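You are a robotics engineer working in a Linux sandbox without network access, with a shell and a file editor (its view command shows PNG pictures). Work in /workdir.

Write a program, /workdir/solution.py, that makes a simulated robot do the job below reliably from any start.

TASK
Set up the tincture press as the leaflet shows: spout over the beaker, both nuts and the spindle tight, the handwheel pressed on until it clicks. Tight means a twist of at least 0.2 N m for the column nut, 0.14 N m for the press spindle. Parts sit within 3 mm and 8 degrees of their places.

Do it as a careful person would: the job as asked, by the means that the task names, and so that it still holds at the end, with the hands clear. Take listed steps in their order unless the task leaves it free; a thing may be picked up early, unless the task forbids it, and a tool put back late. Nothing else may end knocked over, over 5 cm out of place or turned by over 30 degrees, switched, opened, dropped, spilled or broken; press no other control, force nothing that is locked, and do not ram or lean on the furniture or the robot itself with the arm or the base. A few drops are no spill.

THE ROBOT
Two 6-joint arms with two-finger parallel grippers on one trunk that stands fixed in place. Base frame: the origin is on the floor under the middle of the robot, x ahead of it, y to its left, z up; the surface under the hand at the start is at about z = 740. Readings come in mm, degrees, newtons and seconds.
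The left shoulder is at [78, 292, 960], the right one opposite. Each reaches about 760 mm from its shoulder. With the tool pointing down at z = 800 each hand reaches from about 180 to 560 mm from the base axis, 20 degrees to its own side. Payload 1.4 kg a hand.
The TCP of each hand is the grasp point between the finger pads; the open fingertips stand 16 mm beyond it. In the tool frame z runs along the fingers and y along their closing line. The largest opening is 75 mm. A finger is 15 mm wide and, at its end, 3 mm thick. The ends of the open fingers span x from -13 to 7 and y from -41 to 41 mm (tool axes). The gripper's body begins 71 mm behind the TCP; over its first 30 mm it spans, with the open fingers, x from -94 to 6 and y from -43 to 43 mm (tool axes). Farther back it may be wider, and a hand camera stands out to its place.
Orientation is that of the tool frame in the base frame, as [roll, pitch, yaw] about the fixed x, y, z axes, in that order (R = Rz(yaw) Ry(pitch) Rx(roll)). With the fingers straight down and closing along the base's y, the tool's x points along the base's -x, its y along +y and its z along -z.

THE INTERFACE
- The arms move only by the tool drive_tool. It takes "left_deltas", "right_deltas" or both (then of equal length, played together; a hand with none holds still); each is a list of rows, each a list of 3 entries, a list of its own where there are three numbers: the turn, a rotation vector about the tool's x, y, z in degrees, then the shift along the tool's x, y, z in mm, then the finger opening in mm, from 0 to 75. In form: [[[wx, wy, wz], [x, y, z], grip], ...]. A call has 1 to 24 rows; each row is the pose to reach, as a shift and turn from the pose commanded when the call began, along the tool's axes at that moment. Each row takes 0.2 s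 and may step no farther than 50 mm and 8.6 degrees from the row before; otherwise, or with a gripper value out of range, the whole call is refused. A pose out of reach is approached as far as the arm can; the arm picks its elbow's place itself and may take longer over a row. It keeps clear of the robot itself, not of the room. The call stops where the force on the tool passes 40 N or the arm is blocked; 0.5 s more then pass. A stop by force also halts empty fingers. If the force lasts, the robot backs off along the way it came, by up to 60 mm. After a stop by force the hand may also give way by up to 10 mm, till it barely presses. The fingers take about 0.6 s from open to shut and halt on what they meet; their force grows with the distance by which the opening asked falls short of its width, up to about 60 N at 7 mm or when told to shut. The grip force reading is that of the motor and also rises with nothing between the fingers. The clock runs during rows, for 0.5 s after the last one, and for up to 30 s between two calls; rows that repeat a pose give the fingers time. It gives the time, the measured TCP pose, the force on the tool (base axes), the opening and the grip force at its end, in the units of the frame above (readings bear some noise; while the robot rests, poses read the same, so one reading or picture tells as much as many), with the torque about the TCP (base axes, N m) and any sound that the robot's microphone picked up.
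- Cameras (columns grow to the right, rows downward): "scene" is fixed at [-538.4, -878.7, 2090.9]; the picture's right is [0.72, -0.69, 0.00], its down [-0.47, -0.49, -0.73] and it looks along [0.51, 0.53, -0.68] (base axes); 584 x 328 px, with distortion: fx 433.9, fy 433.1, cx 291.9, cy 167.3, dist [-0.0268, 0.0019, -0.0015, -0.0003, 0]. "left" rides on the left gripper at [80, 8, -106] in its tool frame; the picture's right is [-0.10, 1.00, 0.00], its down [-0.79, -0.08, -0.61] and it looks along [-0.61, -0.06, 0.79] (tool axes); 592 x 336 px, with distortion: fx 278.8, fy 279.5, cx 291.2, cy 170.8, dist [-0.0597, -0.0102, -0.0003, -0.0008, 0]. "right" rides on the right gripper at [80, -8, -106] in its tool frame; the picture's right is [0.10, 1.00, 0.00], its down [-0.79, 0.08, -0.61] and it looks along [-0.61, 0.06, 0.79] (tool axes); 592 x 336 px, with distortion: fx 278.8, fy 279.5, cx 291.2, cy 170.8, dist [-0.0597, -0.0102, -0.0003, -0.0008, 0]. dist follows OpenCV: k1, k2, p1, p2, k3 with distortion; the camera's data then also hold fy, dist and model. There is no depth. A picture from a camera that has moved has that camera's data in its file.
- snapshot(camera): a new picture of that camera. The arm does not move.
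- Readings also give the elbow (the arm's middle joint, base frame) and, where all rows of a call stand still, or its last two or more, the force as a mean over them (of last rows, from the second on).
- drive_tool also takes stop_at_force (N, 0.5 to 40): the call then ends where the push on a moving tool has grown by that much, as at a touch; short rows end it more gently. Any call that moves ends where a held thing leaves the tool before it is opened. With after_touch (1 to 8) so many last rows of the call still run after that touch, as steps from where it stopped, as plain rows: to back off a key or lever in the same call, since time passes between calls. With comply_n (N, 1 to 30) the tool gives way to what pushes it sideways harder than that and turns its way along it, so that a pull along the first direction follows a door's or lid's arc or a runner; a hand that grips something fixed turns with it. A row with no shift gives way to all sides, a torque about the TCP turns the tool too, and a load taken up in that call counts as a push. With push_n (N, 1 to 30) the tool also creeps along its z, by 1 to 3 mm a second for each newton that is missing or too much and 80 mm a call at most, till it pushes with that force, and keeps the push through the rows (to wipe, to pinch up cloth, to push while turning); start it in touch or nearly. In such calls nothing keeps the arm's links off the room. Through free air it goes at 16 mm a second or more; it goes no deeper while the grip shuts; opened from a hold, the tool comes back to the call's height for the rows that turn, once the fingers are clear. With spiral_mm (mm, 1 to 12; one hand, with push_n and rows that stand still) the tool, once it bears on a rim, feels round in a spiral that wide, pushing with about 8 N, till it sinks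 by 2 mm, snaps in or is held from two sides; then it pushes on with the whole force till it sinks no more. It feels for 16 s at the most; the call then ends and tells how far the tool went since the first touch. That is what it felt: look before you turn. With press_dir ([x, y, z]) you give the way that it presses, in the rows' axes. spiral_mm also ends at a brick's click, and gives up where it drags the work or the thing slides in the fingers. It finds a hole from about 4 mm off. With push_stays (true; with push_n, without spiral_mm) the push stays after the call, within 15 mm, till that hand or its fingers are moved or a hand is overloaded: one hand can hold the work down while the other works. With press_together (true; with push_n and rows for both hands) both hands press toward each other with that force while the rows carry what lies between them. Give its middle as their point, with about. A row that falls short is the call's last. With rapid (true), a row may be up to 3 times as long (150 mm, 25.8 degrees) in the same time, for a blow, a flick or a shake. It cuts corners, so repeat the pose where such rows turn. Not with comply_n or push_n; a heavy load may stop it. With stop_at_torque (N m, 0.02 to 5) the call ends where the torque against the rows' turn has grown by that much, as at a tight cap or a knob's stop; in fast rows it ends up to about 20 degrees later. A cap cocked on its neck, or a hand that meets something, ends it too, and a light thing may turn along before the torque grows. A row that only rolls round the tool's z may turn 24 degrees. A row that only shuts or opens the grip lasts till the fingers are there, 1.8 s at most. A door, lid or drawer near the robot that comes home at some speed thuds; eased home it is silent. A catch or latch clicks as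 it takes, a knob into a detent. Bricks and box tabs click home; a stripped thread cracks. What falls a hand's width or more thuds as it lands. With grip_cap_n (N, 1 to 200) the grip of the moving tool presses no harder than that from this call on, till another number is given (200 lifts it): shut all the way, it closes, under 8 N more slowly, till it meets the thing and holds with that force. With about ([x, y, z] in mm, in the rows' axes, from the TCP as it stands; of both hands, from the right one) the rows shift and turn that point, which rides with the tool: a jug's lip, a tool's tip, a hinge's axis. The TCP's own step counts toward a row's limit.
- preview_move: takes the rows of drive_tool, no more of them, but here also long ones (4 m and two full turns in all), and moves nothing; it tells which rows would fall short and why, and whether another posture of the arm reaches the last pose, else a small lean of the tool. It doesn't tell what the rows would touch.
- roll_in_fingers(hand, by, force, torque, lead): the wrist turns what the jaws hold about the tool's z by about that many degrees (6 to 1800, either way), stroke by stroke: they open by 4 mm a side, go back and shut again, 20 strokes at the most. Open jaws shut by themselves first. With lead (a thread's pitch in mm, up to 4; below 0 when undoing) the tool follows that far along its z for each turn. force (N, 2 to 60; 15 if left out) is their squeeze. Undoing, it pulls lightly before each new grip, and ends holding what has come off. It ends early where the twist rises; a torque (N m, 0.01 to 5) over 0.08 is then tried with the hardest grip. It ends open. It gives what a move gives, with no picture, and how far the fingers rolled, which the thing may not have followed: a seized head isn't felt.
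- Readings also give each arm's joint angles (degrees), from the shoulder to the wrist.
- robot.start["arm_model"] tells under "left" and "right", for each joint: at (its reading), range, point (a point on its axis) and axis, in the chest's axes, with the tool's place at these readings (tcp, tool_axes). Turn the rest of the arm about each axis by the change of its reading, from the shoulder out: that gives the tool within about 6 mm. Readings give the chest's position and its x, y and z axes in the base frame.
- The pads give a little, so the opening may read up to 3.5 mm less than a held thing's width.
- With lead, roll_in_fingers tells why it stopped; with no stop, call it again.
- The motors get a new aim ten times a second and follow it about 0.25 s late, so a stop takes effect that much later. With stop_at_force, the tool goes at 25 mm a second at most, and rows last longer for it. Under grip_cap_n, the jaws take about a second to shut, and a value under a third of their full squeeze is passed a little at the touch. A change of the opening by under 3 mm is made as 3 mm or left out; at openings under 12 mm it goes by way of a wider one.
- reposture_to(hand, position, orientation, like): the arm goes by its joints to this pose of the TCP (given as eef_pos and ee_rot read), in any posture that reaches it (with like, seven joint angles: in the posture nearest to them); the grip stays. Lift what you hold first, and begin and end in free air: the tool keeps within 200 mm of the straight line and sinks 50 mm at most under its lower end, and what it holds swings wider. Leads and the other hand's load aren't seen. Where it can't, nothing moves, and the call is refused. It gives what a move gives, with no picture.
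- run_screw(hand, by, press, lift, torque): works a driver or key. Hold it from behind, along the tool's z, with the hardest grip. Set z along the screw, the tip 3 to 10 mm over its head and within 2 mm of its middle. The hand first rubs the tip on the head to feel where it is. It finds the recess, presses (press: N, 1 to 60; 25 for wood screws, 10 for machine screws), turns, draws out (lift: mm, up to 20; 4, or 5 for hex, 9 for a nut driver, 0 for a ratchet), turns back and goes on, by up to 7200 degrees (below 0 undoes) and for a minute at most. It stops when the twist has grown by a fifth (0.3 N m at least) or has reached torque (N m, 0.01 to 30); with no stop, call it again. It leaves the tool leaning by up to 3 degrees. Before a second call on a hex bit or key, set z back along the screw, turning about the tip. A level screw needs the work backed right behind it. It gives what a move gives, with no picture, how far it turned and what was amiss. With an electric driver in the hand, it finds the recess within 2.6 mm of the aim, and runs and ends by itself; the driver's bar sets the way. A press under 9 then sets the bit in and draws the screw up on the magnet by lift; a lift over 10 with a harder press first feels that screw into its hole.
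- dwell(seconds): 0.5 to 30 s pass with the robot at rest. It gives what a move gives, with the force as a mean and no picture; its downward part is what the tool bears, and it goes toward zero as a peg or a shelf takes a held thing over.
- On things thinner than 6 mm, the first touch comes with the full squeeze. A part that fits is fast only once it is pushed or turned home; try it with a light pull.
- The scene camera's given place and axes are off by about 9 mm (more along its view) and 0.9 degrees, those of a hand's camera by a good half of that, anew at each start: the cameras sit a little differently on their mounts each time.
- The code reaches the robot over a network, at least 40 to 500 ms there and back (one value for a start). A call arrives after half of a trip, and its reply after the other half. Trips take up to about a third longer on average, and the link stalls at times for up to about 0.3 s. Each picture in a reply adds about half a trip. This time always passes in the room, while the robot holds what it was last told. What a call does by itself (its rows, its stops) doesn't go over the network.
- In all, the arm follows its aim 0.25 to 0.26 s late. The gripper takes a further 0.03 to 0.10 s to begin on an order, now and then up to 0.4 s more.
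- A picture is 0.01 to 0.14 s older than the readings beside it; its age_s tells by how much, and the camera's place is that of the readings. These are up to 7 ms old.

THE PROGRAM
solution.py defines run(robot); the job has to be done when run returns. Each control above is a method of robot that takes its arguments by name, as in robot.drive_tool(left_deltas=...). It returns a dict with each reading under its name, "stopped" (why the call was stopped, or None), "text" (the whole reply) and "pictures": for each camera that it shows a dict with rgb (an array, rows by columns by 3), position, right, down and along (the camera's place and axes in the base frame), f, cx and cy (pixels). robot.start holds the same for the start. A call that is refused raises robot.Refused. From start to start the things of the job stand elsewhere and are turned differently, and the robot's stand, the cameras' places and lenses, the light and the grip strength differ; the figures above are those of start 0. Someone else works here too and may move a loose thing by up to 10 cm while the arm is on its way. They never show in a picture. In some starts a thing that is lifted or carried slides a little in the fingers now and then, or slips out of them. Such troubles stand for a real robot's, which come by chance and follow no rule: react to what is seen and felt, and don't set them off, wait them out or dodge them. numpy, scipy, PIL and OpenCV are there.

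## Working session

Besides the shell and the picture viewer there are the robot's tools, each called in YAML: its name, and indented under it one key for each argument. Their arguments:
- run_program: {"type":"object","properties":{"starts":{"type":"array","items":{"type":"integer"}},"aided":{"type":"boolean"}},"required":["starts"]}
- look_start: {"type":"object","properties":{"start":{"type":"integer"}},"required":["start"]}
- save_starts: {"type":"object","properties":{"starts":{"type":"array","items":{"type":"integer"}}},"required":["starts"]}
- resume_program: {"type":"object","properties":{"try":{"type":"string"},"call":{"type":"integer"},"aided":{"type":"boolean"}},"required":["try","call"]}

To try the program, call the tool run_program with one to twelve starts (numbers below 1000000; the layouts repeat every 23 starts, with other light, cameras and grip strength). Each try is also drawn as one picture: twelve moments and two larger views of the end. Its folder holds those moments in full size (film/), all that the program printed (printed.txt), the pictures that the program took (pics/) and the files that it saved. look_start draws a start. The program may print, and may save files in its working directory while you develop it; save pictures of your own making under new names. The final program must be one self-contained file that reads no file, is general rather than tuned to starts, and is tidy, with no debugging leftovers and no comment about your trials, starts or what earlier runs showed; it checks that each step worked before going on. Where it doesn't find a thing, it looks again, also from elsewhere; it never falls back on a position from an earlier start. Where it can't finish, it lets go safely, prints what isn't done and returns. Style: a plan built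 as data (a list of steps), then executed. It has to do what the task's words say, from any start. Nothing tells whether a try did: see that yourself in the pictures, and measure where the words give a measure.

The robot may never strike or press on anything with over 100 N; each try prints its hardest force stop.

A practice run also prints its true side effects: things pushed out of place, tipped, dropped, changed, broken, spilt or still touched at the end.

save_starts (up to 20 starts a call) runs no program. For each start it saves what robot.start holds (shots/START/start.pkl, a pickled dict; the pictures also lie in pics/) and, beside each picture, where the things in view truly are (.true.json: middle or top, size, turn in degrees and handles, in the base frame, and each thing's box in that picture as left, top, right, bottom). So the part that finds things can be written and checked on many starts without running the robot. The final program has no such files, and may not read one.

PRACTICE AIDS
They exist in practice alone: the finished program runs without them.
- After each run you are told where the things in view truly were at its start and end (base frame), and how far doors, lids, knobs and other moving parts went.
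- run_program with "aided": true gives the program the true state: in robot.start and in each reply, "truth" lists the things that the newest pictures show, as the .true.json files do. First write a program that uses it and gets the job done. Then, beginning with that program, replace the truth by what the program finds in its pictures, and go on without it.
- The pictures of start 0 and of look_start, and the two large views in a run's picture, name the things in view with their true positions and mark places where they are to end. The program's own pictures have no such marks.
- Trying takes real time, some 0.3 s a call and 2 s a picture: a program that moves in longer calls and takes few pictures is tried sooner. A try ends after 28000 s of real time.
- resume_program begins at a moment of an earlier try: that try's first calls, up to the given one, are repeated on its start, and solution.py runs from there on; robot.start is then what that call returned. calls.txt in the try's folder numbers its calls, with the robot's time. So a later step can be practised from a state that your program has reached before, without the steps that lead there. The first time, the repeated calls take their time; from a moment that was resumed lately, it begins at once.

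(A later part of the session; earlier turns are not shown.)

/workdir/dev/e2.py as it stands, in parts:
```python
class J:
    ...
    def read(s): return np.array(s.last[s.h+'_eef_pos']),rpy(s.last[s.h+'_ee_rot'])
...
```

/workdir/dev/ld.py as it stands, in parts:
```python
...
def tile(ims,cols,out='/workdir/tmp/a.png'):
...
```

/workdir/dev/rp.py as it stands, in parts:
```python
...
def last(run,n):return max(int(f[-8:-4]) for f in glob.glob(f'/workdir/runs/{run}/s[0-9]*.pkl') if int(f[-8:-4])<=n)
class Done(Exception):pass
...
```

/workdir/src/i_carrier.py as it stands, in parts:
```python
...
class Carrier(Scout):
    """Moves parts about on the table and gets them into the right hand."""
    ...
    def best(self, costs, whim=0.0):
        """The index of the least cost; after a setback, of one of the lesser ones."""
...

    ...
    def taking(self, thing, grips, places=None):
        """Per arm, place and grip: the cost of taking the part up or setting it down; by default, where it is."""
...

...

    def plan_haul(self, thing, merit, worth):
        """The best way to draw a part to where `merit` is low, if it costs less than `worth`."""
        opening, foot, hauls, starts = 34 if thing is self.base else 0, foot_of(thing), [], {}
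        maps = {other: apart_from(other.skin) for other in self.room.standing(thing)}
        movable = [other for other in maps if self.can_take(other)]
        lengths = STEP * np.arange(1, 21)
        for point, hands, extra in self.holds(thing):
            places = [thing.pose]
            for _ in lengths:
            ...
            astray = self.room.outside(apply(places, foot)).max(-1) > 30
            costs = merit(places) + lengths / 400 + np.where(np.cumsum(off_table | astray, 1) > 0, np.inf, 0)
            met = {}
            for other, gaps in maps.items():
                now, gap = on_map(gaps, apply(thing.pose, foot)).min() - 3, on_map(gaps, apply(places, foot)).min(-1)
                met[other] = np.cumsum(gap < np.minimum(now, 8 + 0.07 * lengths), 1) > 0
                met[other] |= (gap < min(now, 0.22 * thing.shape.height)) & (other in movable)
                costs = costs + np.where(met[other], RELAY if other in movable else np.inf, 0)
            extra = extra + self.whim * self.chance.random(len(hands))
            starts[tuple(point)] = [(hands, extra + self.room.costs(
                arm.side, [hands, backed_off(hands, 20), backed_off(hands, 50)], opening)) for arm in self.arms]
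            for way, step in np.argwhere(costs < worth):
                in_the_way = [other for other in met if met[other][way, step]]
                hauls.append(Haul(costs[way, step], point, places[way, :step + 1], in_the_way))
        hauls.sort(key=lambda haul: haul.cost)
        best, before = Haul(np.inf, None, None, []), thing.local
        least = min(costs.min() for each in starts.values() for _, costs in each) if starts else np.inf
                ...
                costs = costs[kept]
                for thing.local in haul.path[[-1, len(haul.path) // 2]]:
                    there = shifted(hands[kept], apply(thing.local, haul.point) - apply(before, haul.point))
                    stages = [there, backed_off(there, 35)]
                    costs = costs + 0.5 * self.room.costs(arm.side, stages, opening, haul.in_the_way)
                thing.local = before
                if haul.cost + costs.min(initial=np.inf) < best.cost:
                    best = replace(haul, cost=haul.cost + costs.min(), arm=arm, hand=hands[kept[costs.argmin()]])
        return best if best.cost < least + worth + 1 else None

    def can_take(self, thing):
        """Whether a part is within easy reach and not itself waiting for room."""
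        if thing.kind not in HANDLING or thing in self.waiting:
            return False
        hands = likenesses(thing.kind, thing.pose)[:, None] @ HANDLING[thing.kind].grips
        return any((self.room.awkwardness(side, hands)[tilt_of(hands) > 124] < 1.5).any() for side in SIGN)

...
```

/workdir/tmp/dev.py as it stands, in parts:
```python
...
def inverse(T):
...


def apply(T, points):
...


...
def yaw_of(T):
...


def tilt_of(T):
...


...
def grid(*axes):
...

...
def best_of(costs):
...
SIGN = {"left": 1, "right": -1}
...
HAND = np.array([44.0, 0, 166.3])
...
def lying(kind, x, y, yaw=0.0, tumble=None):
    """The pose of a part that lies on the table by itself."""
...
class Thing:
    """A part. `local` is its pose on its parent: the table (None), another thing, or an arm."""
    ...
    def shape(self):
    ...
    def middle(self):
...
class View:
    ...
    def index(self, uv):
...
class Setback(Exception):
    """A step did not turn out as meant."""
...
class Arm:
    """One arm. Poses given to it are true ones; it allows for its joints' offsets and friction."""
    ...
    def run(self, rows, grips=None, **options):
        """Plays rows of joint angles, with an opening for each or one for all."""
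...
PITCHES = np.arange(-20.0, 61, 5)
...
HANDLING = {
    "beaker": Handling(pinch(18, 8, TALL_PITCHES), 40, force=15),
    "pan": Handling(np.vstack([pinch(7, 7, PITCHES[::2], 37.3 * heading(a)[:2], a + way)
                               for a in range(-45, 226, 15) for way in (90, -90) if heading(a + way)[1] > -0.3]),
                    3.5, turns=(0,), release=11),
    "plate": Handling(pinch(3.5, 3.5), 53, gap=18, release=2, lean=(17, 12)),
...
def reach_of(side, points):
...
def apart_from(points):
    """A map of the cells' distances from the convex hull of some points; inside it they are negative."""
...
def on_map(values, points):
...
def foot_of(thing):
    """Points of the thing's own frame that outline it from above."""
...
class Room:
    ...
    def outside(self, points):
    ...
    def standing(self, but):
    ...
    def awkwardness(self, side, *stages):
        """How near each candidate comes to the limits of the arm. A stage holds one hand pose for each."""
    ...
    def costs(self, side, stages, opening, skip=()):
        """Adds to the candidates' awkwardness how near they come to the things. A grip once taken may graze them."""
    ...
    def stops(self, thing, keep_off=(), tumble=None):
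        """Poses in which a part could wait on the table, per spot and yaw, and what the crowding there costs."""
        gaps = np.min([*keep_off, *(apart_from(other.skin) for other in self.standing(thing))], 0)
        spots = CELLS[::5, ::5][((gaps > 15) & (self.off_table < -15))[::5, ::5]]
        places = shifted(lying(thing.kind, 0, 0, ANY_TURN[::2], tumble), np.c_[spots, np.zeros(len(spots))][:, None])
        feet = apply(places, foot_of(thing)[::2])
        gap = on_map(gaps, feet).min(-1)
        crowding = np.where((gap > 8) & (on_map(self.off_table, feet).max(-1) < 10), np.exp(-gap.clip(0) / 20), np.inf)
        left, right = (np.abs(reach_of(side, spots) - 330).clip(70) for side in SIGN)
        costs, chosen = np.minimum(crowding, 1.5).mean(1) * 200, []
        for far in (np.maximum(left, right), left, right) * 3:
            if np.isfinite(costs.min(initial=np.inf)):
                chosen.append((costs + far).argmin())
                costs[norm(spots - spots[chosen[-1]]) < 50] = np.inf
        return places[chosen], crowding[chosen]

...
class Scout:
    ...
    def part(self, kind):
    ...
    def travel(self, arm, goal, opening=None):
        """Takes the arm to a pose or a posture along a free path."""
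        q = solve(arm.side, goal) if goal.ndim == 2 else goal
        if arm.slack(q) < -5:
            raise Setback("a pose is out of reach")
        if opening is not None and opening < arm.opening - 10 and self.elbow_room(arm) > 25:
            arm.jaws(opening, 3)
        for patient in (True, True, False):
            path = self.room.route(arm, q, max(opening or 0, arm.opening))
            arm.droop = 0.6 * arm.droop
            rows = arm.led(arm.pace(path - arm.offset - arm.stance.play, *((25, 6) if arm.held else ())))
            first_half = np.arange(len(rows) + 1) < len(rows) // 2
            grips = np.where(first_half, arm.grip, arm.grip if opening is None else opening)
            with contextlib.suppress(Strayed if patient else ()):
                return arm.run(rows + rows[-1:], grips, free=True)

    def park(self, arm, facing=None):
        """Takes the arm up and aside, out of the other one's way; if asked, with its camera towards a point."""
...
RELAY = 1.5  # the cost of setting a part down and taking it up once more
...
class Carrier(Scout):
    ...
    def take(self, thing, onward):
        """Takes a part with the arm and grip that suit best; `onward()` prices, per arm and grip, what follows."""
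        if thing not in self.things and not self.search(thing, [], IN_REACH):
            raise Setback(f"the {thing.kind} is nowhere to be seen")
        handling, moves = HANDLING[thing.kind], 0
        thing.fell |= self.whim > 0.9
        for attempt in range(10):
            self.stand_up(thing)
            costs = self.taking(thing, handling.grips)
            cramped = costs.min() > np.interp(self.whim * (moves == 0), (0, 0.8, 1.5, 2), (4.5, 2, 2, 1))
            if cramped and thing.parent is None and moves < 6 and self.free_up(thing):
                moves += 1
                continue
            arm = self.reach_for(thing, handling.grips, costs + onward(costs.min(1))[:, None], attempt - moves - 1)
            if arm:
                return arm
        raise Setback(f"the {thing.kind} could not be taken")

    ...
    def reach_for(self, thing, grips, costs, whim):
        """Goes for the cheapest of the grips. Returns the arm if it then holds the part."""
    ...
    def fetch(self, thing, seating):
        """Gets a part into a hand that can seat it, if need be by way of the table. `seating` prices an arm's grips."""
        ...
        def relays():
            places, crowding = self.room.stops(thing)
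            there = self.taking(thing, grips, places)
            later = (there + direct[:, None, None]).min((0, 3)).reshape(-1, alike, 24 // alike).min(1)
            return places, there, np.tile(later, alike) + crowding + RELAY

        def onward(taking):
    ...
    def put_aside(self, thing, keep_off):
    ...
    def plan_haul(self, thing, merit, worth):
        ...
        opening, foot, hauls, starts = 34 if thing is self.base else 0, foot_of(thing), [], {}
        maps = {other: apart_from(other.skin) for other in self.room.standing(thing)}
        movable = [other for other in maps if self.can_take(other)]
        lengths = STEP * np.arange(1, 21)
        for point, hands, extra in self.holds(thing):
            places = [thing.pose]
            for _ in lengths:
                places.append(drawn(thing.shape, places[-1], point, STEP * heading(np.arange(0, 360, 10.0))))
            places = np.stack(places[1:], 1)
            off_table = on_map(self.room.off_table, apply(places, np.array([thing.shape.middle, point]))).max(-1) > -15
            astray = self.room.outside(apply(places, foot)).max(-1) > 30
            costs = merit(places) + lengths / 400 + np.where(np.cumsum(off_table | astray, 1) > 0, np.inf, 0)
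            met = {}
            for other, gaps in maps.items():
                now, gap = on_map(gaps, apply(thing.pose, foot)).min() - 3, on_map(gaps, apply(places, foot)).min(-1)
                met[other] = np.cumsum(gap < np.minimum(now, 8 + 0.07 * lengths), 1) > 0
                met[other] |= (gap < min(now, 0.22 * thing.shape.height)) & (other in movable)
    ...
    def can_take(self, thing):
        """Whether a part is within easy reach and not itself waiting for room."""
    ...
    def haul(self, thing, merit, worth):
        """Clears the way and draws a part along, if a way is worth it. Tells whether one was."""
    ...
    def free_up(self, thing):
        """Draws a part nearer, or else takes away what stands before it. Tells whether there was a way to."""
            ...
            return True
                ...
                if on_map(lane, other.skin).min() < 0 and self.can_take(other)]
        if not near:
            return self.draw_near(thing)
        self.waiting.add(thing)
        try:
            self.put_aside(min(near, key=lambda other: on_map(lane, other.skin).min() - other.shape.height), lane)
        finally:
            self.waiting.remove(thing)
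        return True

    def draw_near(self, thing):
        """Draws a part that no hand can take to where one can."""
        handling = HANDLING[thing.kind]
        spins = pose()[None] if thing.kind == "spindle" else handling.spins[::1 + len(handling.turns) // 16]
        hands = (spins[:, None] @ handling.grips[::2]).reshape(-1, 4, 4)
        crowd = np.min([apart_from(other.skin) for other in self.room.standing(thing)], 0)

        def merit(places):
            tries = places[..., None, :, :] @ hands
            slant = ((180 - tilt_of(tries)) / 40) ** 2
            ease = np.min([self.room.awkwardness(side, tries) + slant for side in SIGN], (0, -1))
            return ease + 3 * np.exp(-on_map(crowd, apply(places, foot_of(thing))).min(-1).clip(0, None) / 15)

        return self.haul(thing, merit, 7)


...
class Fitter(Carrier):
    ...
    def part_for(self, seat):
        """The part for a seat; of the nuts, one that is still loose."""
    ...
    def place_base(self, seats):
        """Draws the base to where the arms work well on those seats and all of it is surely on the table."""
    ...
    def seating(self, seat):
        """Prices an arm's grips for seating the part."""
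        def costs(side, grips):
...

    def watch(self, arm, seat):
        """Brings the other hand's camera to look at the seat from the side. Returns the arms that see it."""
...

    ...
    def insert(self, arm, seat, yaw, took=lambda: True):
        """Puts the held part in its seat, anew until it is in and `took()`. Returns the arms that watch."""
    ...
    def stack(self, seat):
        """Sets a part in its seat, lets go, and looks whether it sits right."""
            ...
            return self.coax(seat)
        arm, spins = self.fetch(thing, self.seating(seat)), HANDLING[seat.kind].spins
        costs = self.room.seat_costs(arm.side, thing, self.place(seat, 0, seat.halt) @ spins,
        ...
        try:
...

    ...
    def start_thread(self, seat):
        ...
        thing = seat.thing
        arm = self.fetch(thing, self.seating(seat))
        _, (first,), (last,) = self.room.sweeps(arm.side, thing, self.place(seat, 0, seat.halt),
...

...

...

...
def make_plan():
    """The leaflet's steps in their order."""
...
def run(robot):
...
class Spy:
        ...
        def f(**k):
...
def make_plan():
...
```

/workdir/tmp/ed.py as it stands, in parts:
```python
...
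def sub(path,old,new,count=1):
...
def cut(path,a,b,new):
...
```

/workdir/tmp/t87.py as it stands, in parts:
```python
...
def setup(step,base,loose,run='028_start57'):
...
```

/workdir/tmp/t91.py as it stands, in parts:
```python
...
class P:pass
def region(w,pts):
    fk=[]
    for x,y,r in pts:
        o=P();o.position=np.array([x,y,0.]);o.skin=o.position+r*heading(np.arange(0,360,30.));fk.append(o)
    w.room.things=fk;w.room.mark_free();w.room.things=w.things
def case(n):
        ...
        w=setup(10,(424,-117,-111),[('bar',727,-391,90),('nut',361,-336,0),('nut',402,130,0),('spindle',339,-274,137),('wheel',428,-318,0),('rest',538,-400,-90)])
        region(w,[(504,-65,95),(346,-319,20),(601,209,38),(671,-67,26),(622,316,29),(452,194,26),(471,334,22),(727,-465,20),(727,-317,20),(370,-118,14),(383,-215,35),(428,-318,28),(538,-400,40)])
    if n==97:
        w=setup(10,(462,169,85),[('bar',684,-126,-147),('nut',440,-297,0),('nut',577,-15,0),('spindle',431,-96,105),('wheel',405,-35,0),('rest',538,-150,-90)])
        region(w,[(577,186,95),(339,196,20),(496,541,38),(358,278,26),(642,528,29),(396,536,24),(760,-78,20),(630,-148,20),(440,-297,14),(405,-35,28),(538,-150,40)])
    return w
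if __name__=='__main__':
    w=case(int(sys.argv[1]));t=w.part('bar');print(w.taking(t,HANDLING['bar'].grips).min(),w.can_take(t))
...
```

```bash
cd /workdir/tmp; cat > e36.py <<'E'
from ed import *
cut('i_','''            if cramped and thing.parent is None and moves < 6''','''            if arm:
                return arm
        raise Setback(f"the {thing.kind} could not be taken")''','''            costs = costs + onward(costs.min(1))[:, None]
            if (cramped or np.isinf(costs.min())) and thing.parent is None and moves < 6 and self.free_up(thing):
                moves += 1
                continue
            arm = self.reach_for(thing, handling.grips, costs, attempt - moves - 1)
''')
sub('i_','"""Draws a part that no hand can take to where one can."""','"""Draws a part that no hand can take to where one can, or else part of the way."""')
cut('i_','''        def merit(places):
            tries = places''',None,'''        def crowding(places):
            return 3 * np.exp(-on_map(crowd, apply(places, foot_of(thing))).min(-1).clip(0, None) / 15)

        def merit(places):
            tries = places[..., None, :, :] @ hands
            slant = ((180 - tilt_of(tries)) / 40) ** 2
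            return np.min([self.room.awkwardness(side, tries) + slant for side in SIGN], (0, -1)) + crowding(places)

        def stretch(places):
            wrists = apply(places, apply(hands[tilt_of(hands) > 134], -HAND))
            return np.min([reach_of(side, wrists) for side in SIGN], (0, -1)) / 20 + crowding(places)

        return self.haul(thing, merit, 7) or self.haul(thing, stretch, stretch(thing.pose) - 1)
''')
sub('j_','''    def watch(self, arm, seat):''','''    def bring(self, seat):
        """Gets the part into a hand; after several setbacks, first draws the base to where it suits this seat."""
        if self.whim == 1 and seat.thing.parent is None:
            self.place_base([seat])
        return self.fetch(seat.thing, self.seating(seat))

    def watch(self, arm, seat):''')
sub('j_','arm, spins = self.fetch(thing, self.seating(seat)), HANDLING','arm, spins = self.bring(seat), HANDLING')
sub('j_','arm = self.fetch(thing, self.seating(seat))','arm = self.bring(seat)')
E
python e36.py; cd ..; cat > tmp/t92.py <<'E'
import sys;sys.path.insert(0,'/workdir/tmp')
from t91 import *
def ideal(w):
    C=type(w);ph=w.plan_haul
    def spy(*a):
        h=ph(*a);print('haul',a[0].kind,h and (round(h.cost,1),h.arm.side,h.point,h.path[-1][:2,3].round(),round(yaw_of(h.path[-1])),[o.kind for o in h.in_the_way]),flush=True);w.last=h;return h
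    w.plan_haul=spy;w.make_way=lambda *a:None;w.travel=lambda *a:None;w.confirm=lambda *a:True;w.see=lambda *a,**k:True
    def drag(arm,t,*a):t.local=w.last.path[-1]
    def aside(t,keep):
        p,c=w.room.stops(t,[keep]);t.local=p[best_of(c)];print('aside',t.kind,t.middle.round())
    def grasp(*a):print('GRASP ok');raise Done()
    w.drag=drag;w.put_aside=aside;w.grasp=grasp
for n in map(int,sys.argv[1:]):
    print('==',n)
    if n==107:
        w=setup(13,(481,-43,-33),[('spindle',463,-233,130),('wheel',374,-380,0),('rest',538,-350,-90)])
        region(w,[(556,-10,95),(377,-379,20),(724,310,26),(395,404,29),(355,204,24),(541,472,26),(686,-80,20),(376,-92,14),(401,-195,28),(538,-350,40)]);k=13;w.whim=1.0
    else:w=case(n);k=10
    ideal(w);seat=make_plan()[k].arguments[0];seat.thing=w.part_for(seat)
    try:tr(w.bring,seat)
    except Setback as e:print('SETBACK',e,[f.name for f in traceback.extract_tb(e.__traceback__)])
E
(timeout 100 python tmp/t92.py 96 > tmp/o96.txt 2>&1 &  timeout 100 python tmp/t92.py 97 107 > tmp/o97.txt 2>&1; wait); cut -c1-200 tmp/o96.txt tmp/o97.txt
```

```text
== 96
haul bar None
haul bar None
haul bar None
haul bar None
SETBACK the arms cannot get there ['<module>', 'tr', 'bring', 'fetch', 'take', 'reach_for', 'best']
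== 97
haul bar (np.float64(5.5), 'right', array([72. ,  0. , 17.8]), array([ 697., -119.]), -146, [])
haul bar (np.float64(5.4), 'right', array([72. ,  0. , 17.8]), array([ 701., -110.]), -151, [])
haul bar (np.float64(5.4), 'right', array([72. ,  0. , 17.8]), array([ 699., -103.]), -157, [])
aside spindle [410. 480. 750.]
haul bar (np.float64(5.4), 'right', array([72. ,  0. , 17.8]), array([ 701., -110.]), -151, [])
haul bar (np.float64(5.4), 'right', array([72. ,  0. , 17.8]), array([ 691., -119.]), -147, [])
SETBACK the arms cannot get there ['<module>', 'tr', 'bring', 'fetch', 'take', 'reach_for', 'best']
== 107
haul base None
GRASP ok
```

```bash
cd /workdir; cat > tmp/t93.py <<'E'
import sys;sys.path.insert(0,'/workdir/tmp')
from t91 import *
import inspect,textwrap
src=open('/workdir/src/i_carrier.py').read();s=textwrap.dedent(src[src.index('    def plan_haul'):src.index('    def can_take')])
s=s.replace("        extra = extra + self.whim","        print(point,'worth',round(worth,1),'n merit',(merit(places)<worth).sum(),'off',(np.cumsum(off_table,1)==0).sum(),'astray',(np.cumsum(astray,1)==0).sum(),{o.kind:int((~m).sum()) for o,m in met.items()},'movable',[o.kind for o in movable],'left',(costs<worth).sum(),costs.min().round(1))\n        extra = extra + self.whim").replace("    return best if","    print('best',best.cost,'least',least,len(hauls))\n    return best if")
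n=int(sys.argv[1])
if n==107:
    w=setup(13,(481,-43,-33),[('spindle',463,-233,130),('wheel',374,-380,0),('rest',538,-350,-90)])
    region(w,[(556,-10,95),(377,-379,20),(724,310,26),(395,404,29),(355,204,24),(541,472,26),(686,-80,20),(376,-92,14),(401,-195,28),(538,-350,40)])
else:w=case(n)
G=Arm.run.__globals__;exec(s,G);Carrier.plan_haul=G['plan_haul'];w.make_way=lambda *a:(_ for _ in ()).throw(Done())
if n==107:
    seat=make_plan()[13].arguments[0];seat.thing=w.part_for(seat);tr(w.place_base,[seat])
else:
    t=w.part('bar');tr(w.draw_near,t);g=HANDLING['bar'].grips;seat=make_plan()[10].arguments[0];seat.thing=t
    print(PITCHES,w.taking(t,g).min(1).round(1),[w.seating(seat)(s,g).round(1) for s in SIGN])
E
(timeout 100 python tmp/t93.py 96 > tmp/o96.txt 2>&1 &  (python tmp/t93.py 107; python tmp/t93.py 97) > tmp/o97.txt 2>&1; wait); cut -c1-260 tmp/o96.txt tmp/o97.txt
```

```text
[ 0.  0. 22.] worth 7 n merit 114 off 256 astray 0 {'wheel': 698, 'base': 697, 'rest': 618, 'nut': 720, 'spindle': 720} movable ['wheel', 'nut', 'nut', 'spindle'] left 0 inf
[-72.    0.   17.8] worth 7 n merit 151 off 158 astray 0 {'wheel': 714, 'base': 719, 'rest': 656, 'nut': 720, 'spindle': 720} movable ['wheel', 'nut', 'nut', 'spindle'] left 0 inf
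[72.   0.  17.8] worth 7 n merit 183 off 281 astray 0 {'wheel': 707, 'base': 698, 'rest': 667, 'nut': 720, 'spindle': 720} movable ['wheel', 'nut', 'nut', 'spindle'] left 0 inf
best inf least 2.213056056694657 0
[ 0.  0. 22.] worth 32.4 n merit 289 off 256 astray 0 {'wheel': 698, 'base': 697, 'rest': 618, 'nut': 720, 'spindle': 720} movable ['wheel', 'nut', 'nut', 'spindle'] left 0 inf
[-72.    0.   17.8] worth 32.4 n merit 289 off 158 astray 0 {'wheel': 714, 'base': 719, 'rest': 656, 'nut': 720, 'spindle': 720} movable ['wheel', 'nut', 'nut', 'spindle'] left 0 inf
[72.   0.  17.8] worth 32.4 n merit 279 off 281 astray 0 {'wheel': 707, 'base': 698, 'rest': 667, 'nut': 720, 'spindle': 720} movable ['wheel', 'nut', 'nut', 'spindle'] left 0 inf
best inf least 2.213056056694657 0
[-20. -15. -10.  -5.   0.   5.  10.  15.  20.  25.  30.  35.  40.  45.  50.  55.  60.] [[inf inf inf inf inf inf inf inf inf inf inf inf inf inf inf inf inf]
 [inf inf inf inf inf inf inf inf inf inf inf inf inf inf inf inf inf]] [array([inf, inf, inf, inf, inf, inf, inf, inf, inf, inf, inf, inf, inf, inf, inf, inf, inf]), array([inf, inf, inf, inf, inf, inf, 1.9, 1.2, 1. , 0.9, 1. , 1.1, 1.2, 1.4, 1.5, 1.8, 2.1])]
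[ 72.  22. 110.] worth 3.3 n merit 41 off 488 astray 317 {'wheel': 700, 'rest': 666, 'spindle': 528} movable ['wheel', 'spindle'] left 0 4.0
[-72.  22. 110.] worth 3.3 n merit 35 off 507 astray 328 {'wheel': 702, 'rest': 685, 'spindle': 524} movable ['wheel', 'spindle'] left 0 3.7
best inf least inf 0
[ 0.  0. 22.] worth 7 n merit 488 off 322 astray 185 {'wheel': 690, 'base': 685, 'rest': 513, 'nut': 608, 'spindle': 667} movable ['wheel', 'nut', 'nut', 'spindle'] left 49 2.0
[-72.    0.   17.8] worth 7 n merit 399 off 275 astray 134 {'wheel': 716, 'base': 705, 'rest': 509, 'nut': 671, 'spindle': 710} movable ['wheel', 'nut', 'nut', 'spindle'] left 77 1.9
[72.   0.  17.8] worth 7 n merit 443 off 307 astray 269 {'wheel': 696, 'base': 698, 'rest': 499, 'nut': 660, 'spindle': 670} movable ['wheel', 'nut', 'nut', 'spindle'] left 75 2.0
best 5.501526718957978 least 2.052304303383 201
[-20. -15. -10.  -5.   0.   5.  10.  15.  20.  25.  30.  35.  40.  45.  50.  55.  60.] [[inf inf inf inf inf inf inf inf inf inf inf inf inf inf inf inf inf]
 [inf inf inf inf inf inf inf inf inf inf inf inf 2.  2.1 inf inf inf]] [array([1.3, 1.3, 1.4, 1.7, inf, inf, inf, 1.8, 1.7, 1.6, 1.6, 1.7, 1.8, 2. , 2.2, 2.6, 3.3]), array([inf, inf, inf, inf, inf, inf, inf, inf, inf, inf, inf, inf, inf, inf, 9.6, 9.4, 9.6])]
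```

```bash
cd /workdir; python - <<'E'
s=open('tmp/t91.py').read()
s=s.replace("    for x,y,r in pts:\n        o=P();","    for x,y,r in pts:\n        if isinstance(r,tuple):fk.append(Thing(r[0],lying(r[0],x,y,r[1])));continue\n        o=P();")
s=s.replace("(727,-465,20),(727,-317,20)","(727,-391,('bar',90)),(520,-250,14),(551,99,24)").replace("(504,-65,95)","(504,-65,('base',-73))").replace("(760,-78,20),(630,-148,20)","(695,-113,('bar',-152)),(577,-15,14),(471,26,30)").replace("(577,186,95)","(577,186,('base',93))")
s=s.replace("    return w\nif","""    if n==107:
        w=setup(9,(481,-43,-33),[('bar',686,-5,89),('nut',458,-322,0),('nut',376,-92-100,0),('spindle',544,-227,-30),('wheel',374,-380,0),('rest',538,-350,-90)])
        region(w,[(556,-10,('base',-90)),(377,-379,20),(724,310,26),(395,404,29),(355,204,24),(541,472,26),(686,-5,('bar',89)),(376,-92,14),(401,-195,28),(538,-350,40),(544,-227,30)])
    return w
if""")
open('tmp/t91.py','w').write(s)
s=open('tmp/t93.py').read()
a=s.index('if n==107:');b=s.index('G=Arm');s=s[:a]+'w=case(n)\n'+s[b:]
s=s.replace("seat=make_plan()[13].arguments[0];seat.thing=w.part_for(seat);tr(w.place_base,[seat])","tr(w.place_base,*make_plan()[9].arguments)")
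open('tmp/t93.py','w').write(s)
E
(timeout 100 python tmp/t93.py 96 > tmp/o96.txt 2>&1 &  (python tmp/t93.py 107) > tmp/o97.txt 2>&1; wait); cut -c1-260 tmp/o96.txt tmp/o97.txt; ls runs/037_start107/film
```

```text
[ 0.  0. 22.] worth 7 n merit 114 off 247 astray 132 {'wheel': 698, 'base': 697, 'rest': 618, 'nut': 720, 'spindle': 720} movable ['wheel', 'nut', 'nut', 'spindle'] left 0 inf
[-72.    0.   17.8] worth 7 n merit 151 off 152 astray 128 {'wheel': 714, 'base': 719, 'rest': 656, 'nut': 720, 'spindle': 720} movable ['wheel', 'nut', 'nut', 'spindle'] left 7 2.6
[72.   0.  17.8] worth 7 n merit 183 off 275 astray 200 {'wheel': 707, 'base': 698, 'rest': 667, 'nut': 720, 'spindle': 720} movable ['wheel', 'nut', 'nut', 'spindle'] left 53 1.0
best 5.209983033748922 least 2.213056056694657 60
[-20. -15. -10.  -5.   0.   5.  10.  15.  20.  25.  30.  35.  40.  45.  50.  55.  60.] [[inf inf inf inf inf inf inf inf inf inf inf inf inf inf inf inf inf]
 [inf inf inf inf inf inf inf inf inf inf inf inf inf inf inf inf inf]] [array([inf, inf, inf, inf, inf, inf, inf, inf, inf, inf, inf, inf, inf, inf, inf, inf, inf]), array([inf, inf, inf, inf, inf, inf, 1.9, 1.2, 1. , 0.9, 1. , 1.1, 1.2, 1.4, 1.5, 1.8, 2.1])]
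[ 72.  22. 110.] worth 14.7 n merit 108 off 486 astray 437 {'wheel': 700, 'rest': 666, 'bar': 517, 'nut': 560, 'spindle': 519} movable ['wheel', 'nut', 'nut', 'spindle'] left 43 7.9
[-72.  22. 110.] worth 14.7 n merit 100 off 505 astray 461 {'wheel': 702, 'rest': 685, 'bar': 540, 'nut': 564, 'spindle': 459} movable ['wheel', 'nut', 'nut', 'spindle'] left 47 6.8
best 9.782181464143596 least 1.9811882155060199 90
00_0s.png
01_78s.png
02_151s.png
03_298s.png
04_481s.png
05_737s.png
06_1134s.png
07_1403s.png
08_1728s.png
09_2132s.png
10_2760s.png
11_3333s.png
```

View /workdir/runs/037_start107/film.png

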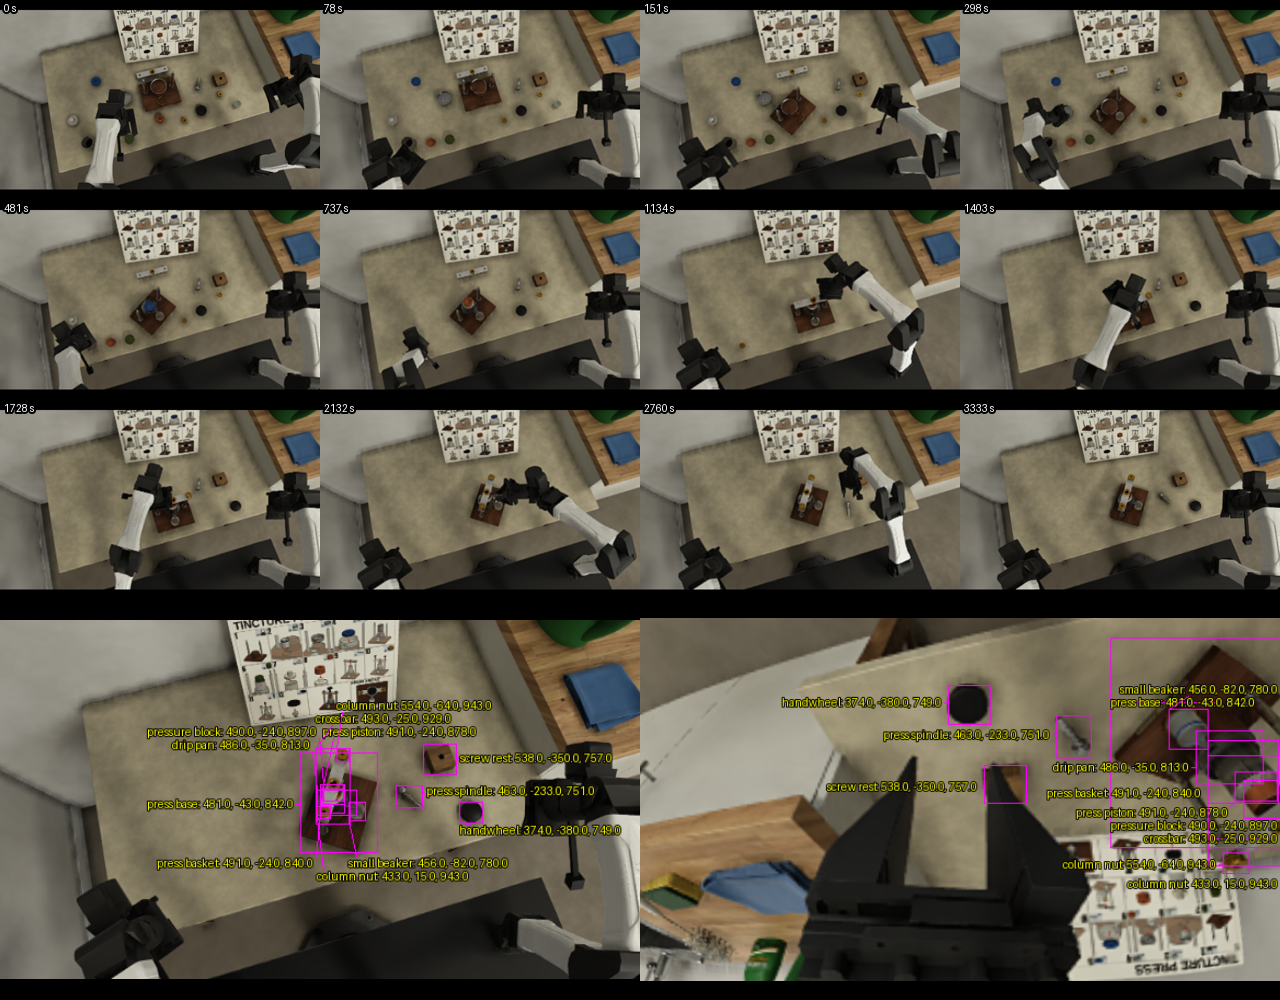

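```bash
cd /workdir/tmp; cat > e37.py <<'E'
from ed import *
cut('i_','''            places = np.stack(places[1:], 1)
''','''            costs = merit(places) + lengths''','''            places = np.stack([np.broadcast_to(place, places[1].shape) for place in places], 1)
            edge = on_map(self.room.off_table, apply(places, np.array([thing.shape.middle, point]))).max(-1)
            unknown = self.room.outside(apply(places, foot)).max(-1)
            places, off_table = places[:, 1:], edge[:, 1:] > max(edge[0, 0], 5 * self.whim - 15)
            astray = unknown[:, 1:] > max(unknown[0, 0], 30) + 20 * self.whim
''')
sub('i_','''            return places, there, np.tile(later, alike) + crowding + RELAY
''','''            halfway = 12 + np.max([reach_of(side, places[..., 3]) for side in SIGN], 0) / 100
            return places, there, np.minimum(np.tile(later, alike), halfway) + crowding + RELAY
''')
E
python e37.py; cd ..; python - <<'E'
s=open('tmp/t92.py').read()
s=s.replace("    def grasp(*a):print('GRASP ok');raise Done()","""    def grasp(arm,t,spin,grip):
        print('grasp',t.kind,arm.side,round(180-tilt_of(grip)),t.middle.round(),flush=True);t.parent=arm;t.local=inverse(grip);arm.held=t;return True
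    def lay(t,T,*a):t.parent=None;t.local=w.aimed;print('laid',t.middle.round(),round(yaw_of(t.local)))
    def bear(arm,poses,*a,**k):w.aimed=poses[-1]@arm.held.local
    Arm.bear=bear;Arm.relax=lambda a:None;w.belief.lay=lay;w.see_held=lambda *a,**k:True;w.let_go=lambda a:setattr(a,'held',None)""")
s=s.replace("try:tr(w.bring,seat)","try:print('HELD by',w.bring(seat).side)")
open('tmp/t92.py','w').write(s)
E
(timeout 100 python tmp/t92.py 96 > tmp/o96.txt 2>&1 &  timeout 100 python tmp/t92.py 97 > tmp/o97.txt 2>&1; wait); cut -c1-200 tmp/o96.txt tmp/o97.txt
```

```text
== 96
haul bar (np.float64(5.2), 'right', array([72. ,  0. , 17.8]), array([ 636., -361.]), 144, [])
grasp bar right 30 [ 636. -361.  751.]
HELD by right
== 97
haul bar (np.float64(5.5), 'right', array([72. ,  0. , 17.8]), array([ 697., -119.]), -146, [])
haul bar (np.float64(5.4), 'right', array([72. ,  0. , 17.8]), array([ 701., -110.]), -151, [])
haul bar (np.float64(5.4), 'right', array([72. ,  0. , 17.8]), array([ 699., -103.]), -157, [])
aside spindle [410. 480. 750.]
haul bar (np.float64(5.4), 'right', array([72. ,  0. , 17.8]), array([ 701., -110.]), -151, [])
haul bar (np.float64(5.4), 'right', array([72. ,  0. , 17.8]), array([ 691., -119.]), -147, [])
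SETBACK the arms cannot get there ['<module>', 'bring', 'fetch', 'take', 'reach_for', 'best']
```

```bash
cd /workdir; cat > tmp/t94.py <<'E'
import sys;sys.path.insert(0,'/workdir/tmp')
from t91 import *
w=case(97);t=w.part('bar');g=HANDLING['bar'].grips
p,c=w.room.stops(t);th=w.taking(t,g,p)
for k in range(len(p)):print(p[k,0,:2,3],np.isfinite(c[k]).sum(),[''.join('#' if x else '.' for x in np.isfinite(th[a,k]+c[k][:,None]).any(0)) for a in (0,1)])
E
python tmp/t94.py
```

```text
[670.  80.] 24 ['............##...', '.................']
[450. 420.] 24 ['##############...', '.................']
[ 410. -160.] 0 ['.................', '.................']
[370.  20.] 0 ['.................', '.................']
[450. 480.] 24 ['##############...', '.................']
[ 430. -260.] 0 ['.................', '.................']
[690. -40.] 24 ['.................', '.................']
[490. 380.] 24 ['##############...', '.................']
[ 450. -200.] 0 ['.................', '.................']
```

```bash
cd /workdir/tmp; cat > e38.py <<'E'
from ed import *
sub('f_','''        costs, chosen = np.minimum(crowding, 1.5).mean(1) * 200, []
''','''        costs, chosen = np.where(np.isinf(crowding).all(1), np.inf, np.minimum(crowding, 1.5).mean(1) * 200), []
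''')
cut('i_','''            if (cramped or np.isinf(costs.min()))''','''            arm = self.reach_for(thing, handling.grips, costs, attempt''','''            remedy = self.free_up if cramped else self.clear_middle if np.isinf(costs.min()) else None
            if remedy and thing.parent is None and moves < 6 and remedy(thing):
                moves += 1
                continue
''')
cut('i_','''        if not near:
            return self.draw_near(thing)
''','''    def draw_near(self, thing):''','''        if not near:
            return self.draw_near(thing)
        self.clear_for(thing, min(near, key=lambda other: on_map(lane, other.skin).min() - other.shape.height), lane)
        return True

    def clear_middle(self, thing):
        """Makes room where both arms reach, so that a part can pass between them. Tells whether there was a way to."""
        middle = apart_from(grid([300.0, 520], [-130, 130], [0]))
        near = [other for other in self.room.standing(thing)
                if on_map(middle, other.skin).min() < 0 and self.can_take(other)]
        if near:
            self.clear_for(thing, min(near, key=lambda other: on_map(middle, other.middle)), middle)
        return bool(near)

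    def clear_for(self, thing, other, keep_off):
        self.waiting.add(thing)
        try:
            self.put_aside(other, keep_off)
        finally:
            self.waiting.remove(thing)

''')
E
python e38.py; cd ..; awk 'length>120' src/*.py; (timeout 100 python tmp/t92.py 96 > tmp/o96.txt 2>&1 &  timeout 100 python tmp/t92.py 97 > tmp/o97.txt 2>&1; wait); cut -c1-200 tmp/o96.txt tmp/o97.txt
```

```text
== 96
haul bar (np.float64(5.2), 'right', array([72. ,  0. , 17.8]), array([ 636., -361.]), 144, [])
grasp bar right 30 [ 636. -361.  751.]
HELD by right
== 97
grasp bar right 45 [ 684. -126.  751.]
laid [450.  20. 751.] 0
grasp bar left 25 [450.  20. 751.]
HELD by left
```

```bash
cd /workdir; cat > tmp/t95.py <<'E'
import sys;sys.argv=sys.argv[:1];exec(open('/workdir/tmp/t92.py').read())
w=case(97);ideal(w);print(w.clear_middle(w.part('bar')),w.waiting)
w=case(107);ideal(w);w.place_base(*make_plan()[9].arguments);print(w.base.middle)
E
timeout 60 python tmp/t95.py 2>&1 | cut -c1-160; cat src/[a-y]_*.py > solution.py; python -m py_compile solution.py; cp solution.py old/solution_038.py; cp -r src old/src_038; grep -n "self.bring(seat)" solution.py; sed -n '/    def take(/,/    def taking(/p' solution.py
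```

```text
aside wheel [390. 520. 749.]
True set()
haul base (np.float64(9.8), 'left', array([-72.,  22., 110.]), array([ 444., -173.]), 3, ['nut', 'spindle'])
aside nut [410. 420. 747.]
haul base (np.float64(8.3), 'left', array([-72.,  22., 110.]), array([ 444., -173.]), 3, ['spindle'])
aside spindle [390. 260. 750.]
haul base (np.float64(8.3), 'left', array([-72.,  22., 110.]), array([ 444., -173.]), 3, [])
haul base None
[ 444.07 -172.76  842.5 ]
2471:        arm, spins = self.bring(seat), HANDLING[seat.kind].spins
2558:        arm = self.bring(seat)
    def take(self, thing, onward):
        """Takes a part with the arm and grip that suit best; `onward()` prices, per arm and grip, what follows."""
        if thing not in self.things and not self.search(thing, [], IN_REACH):
            raise Setback(f"the {thing.kind} is nowhere to be seen")
        handling, moves = HANDLING[thing.kind], 0
        thing.fell |= self.whim > 0.9
        for attempt in range(10):
            self.stand_up(thing)
            costs = self.taking(thing, handling.grips)
            cramped = costs.min() > np.interp(self.whim * (moves == 0), (0, 0.8, 1.5, 2), (4.5, 2, 2, 1))
            costs = costs + onward(costs.min(1))[:, None]
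            remedy = self.free_up if cramped else self.clear_middle if np.isinf(costs.min()) else None
            if remedy and thing.parent is None and moves < 6 and remedy(thing):
                moves += 1
                continue
            arm = self.reach_for(thing, handling.grips, costs, attempt - moves - 1)
            if arm:
                return arm
        raise Setback(f"the {thing.kind} could not be taken")

    def taking(self, thing, grips, places=None):
```

run_program:
  starts: [119,120]
  aided: false

```text
start 119: the program ran to its end; ended at 2496 s after 1099 calls; force stops 0; side effects: none; picture: runs/038_start119/film.png
truly, at the start (base frame, mm): press base middle [504.0, -65.0, 842.0], turned -73.0 degrees; small beaker middle [346.0, -319.0, 760.0], turned 0.0 degrees; drip pan middle [601.0, 209.0, 751.0], turned 104.0 degrees; drain plate middle [671.0, -67.0, 745.0], turned -101.0 degrees; press basket middle [622.0, 316.0, 775.0], turned -110.0 degrees; herb bundle middle [551.0, 99.0, 764.0], turned 101.0 degrees; press piston middle [452.0, 194.0, 755.0], turned -87.0 degrees; pressure block middle [471.0, 334.0, 752.0], turned -9.0 degrees; crossbar middle [727.0, -391.0, 751.0], turned 90.0 degrees; column nut middle [520.0, -250.0, 747.0], turned 165.0 degrees; column nut middle [370.0, -118.0, 747.0], turned 91.0 degrees; press spindle middle [383.0, -215.0, 751.0], turned -174.0 degrees; handwheel middle [428.0, -318.0, 749.0], turned -64.0 degrees; screw rest middle [538.0, -400.0, 757.0], turned -90.0 degrees
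truly, at the end (base frame, mm): press base middle [448.0, -128.0, 842.0], turned -113.0 degrees; small beaker middle [406.0, -111.0, 780.0], turned -53.0 degrees; drip pan middle [457.0, -133.0, 813.0], turned -112.0 degrees; press basket middle [468.0, -138.0, 840.0], turned -125.0 degrees; press piston middle [469.0, -138.0, 878.0], turned -154.0 degrees; pressure block middle [468.0, -138.0, 895.0], turned -49.0 degrees; crossbar middle [468.0, -137.0, 929.0], turned -113.0 degrees; column nut middle [440.0, -203.0, 943.0], turned -137.0 degrees; column nut middle [497.0, -71.0, 943.0], turned 106.0 degrees; press spindle middle [468.0, -137.0, 946.0], turned -122.0 degrees; handwheel middle [468.0, -137.0, 985.0], turned -28.0 degrees; screw rest middle [538.0, -400.0, 757.0], turned -90.0 degrees
Done: find the parts
Done: draw the base near
Done: stand the beaker in the brass ring
Done: set the drip pan in the steel ring, its spout over the beaker
Done: lay the drain plate on the pan's pin
Done: stand the basket round the plate
Done: put the herb bundle in the basket
Done: put the piston in the basket
Done: set the pressure block on the piston
Done: draw the base nearer
Done: lay the crossbar on the columns
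Done: tighten the first column nut
Done: tighten the second column nut
Done: screw the spindle in tight
Done: press the handwheel on until it clicks
Done: take the hands clear
The press is set up.

start 120: the program ran to its end; ended at 3492 s after 1353 calls; force stops 0; side effects: none; picture: runs/038_start120/film.png
truly, at the start (base frame, mm): press base middle [577.0, 186.0, 842.0], turned 93.0 degrees; small beaker middle [339.0, 196.0, 760.0], turned -171.0 degrees; drip pan middle [496.0, 541.0, 751.0], turned -165.0 degrees; drain plate middle [358.0, 278.0, 745.0], turned -173.0 degrees; press basket middle [642.0, 528.0, 775.0], turned 123.0 degrees; herb bundle middle [396.0, 536.0, 764.0], turned 35.0 degrees; press piston middle [531.0, 389.0, 755.0], turned 131.0 degrees; pressure block middle [435.0, 228.0, 752.0], turned 30.0 degrees; crossbar middle [695.0, -113.0, 751.0], turned -152.0 degrees; column nut middle [440.0, -297.0, 747.0], turned 69.0 degrees; column nut middle [577.0, -15.0, 747.0], turned 124.0 degrees; press spindle middle [471.0, 26.0, 751.0], turned 93.0 degrees; handwheel middle [405.0, -35.0, 749.0], turned -99.0 degrees; screw rest middle [538.0, -150.0, 757.0], turned -90.0 degrees
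truly, at the end (base frame, mm): press base middle [445.0, 190.0, 842.0], turned 113.0 degrees; small beaker middle [487.0, 207.0, 780.0], turned 125.0 degrees; drip pan middle [436.0, 185.0, 813.0], turned 110.0 degrees; press basket middle [425.0, 182.0, 840.0], turned 123.0 degrees; press piston middle [425.0, 182.0, 878.0], turned 131.0 degrees; pressure block middle [425.0, 182.0, 895.0], turned 39.0 degrees; crossbar middle [425.0, 181.0, 929.0], turned 113.0 degrees; column nut middle [453.0, 115.0, 943.0], turned -34.0 degrees; column nut middle [396.0, 247.0, 943.0], turned 167.0 degrees; press spindle middle [425.0, 181.0, 946.0], turned -67.0 degrees; handwheel middle [425.0, 181.0, 985.0], turned -69.0 degrees; cleaning cloth middle [533.0, -542.0, 921.0], its own corners [[463.0, -464.0, 913.0], [459.0, -474.0, 919.0], [444.0, -482.0, 922.0], [468.0, -463.0, 929.0]], 27% lying open; screw rest middle [538.0, -150.0, 757.0], turned -90.0 degrees; sponge middle [498.0, -740.0, 926.0]
Done: find the parts
Done: draw the base near
Setback: the jaws missed the beaker
Setback: the beaker does not show in the fingers
Done: stand the beaker in the brass ring
Done: set the drip pan in the steel ring, its spout over the beaker
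Done: lay the drain plate on the pan's pin
Done: stand the basket round the plate
Done: put the herb bundle in the basket
Done: put the piston in the basket
Done: set the pressure block on the piston
Done: draw the base nearer
Done: lay the crossbar on the columns
Done: tighten the first column nut
Setback: the nut would not go in
Setback: stopped in row 6 (left hand): the held thing left the tool; the commanded pose is now the measured one
Setback: the jaws missed the nut
Setback: stopped in row 6 (left hand): the held thing left the tool; the commanded pose is now the measured one
Done: tighten the second column nut
Done: screw the spindle in tight
Done: press the handwheel on until it clicks
Done: take the hands clear
The press is set up.
```

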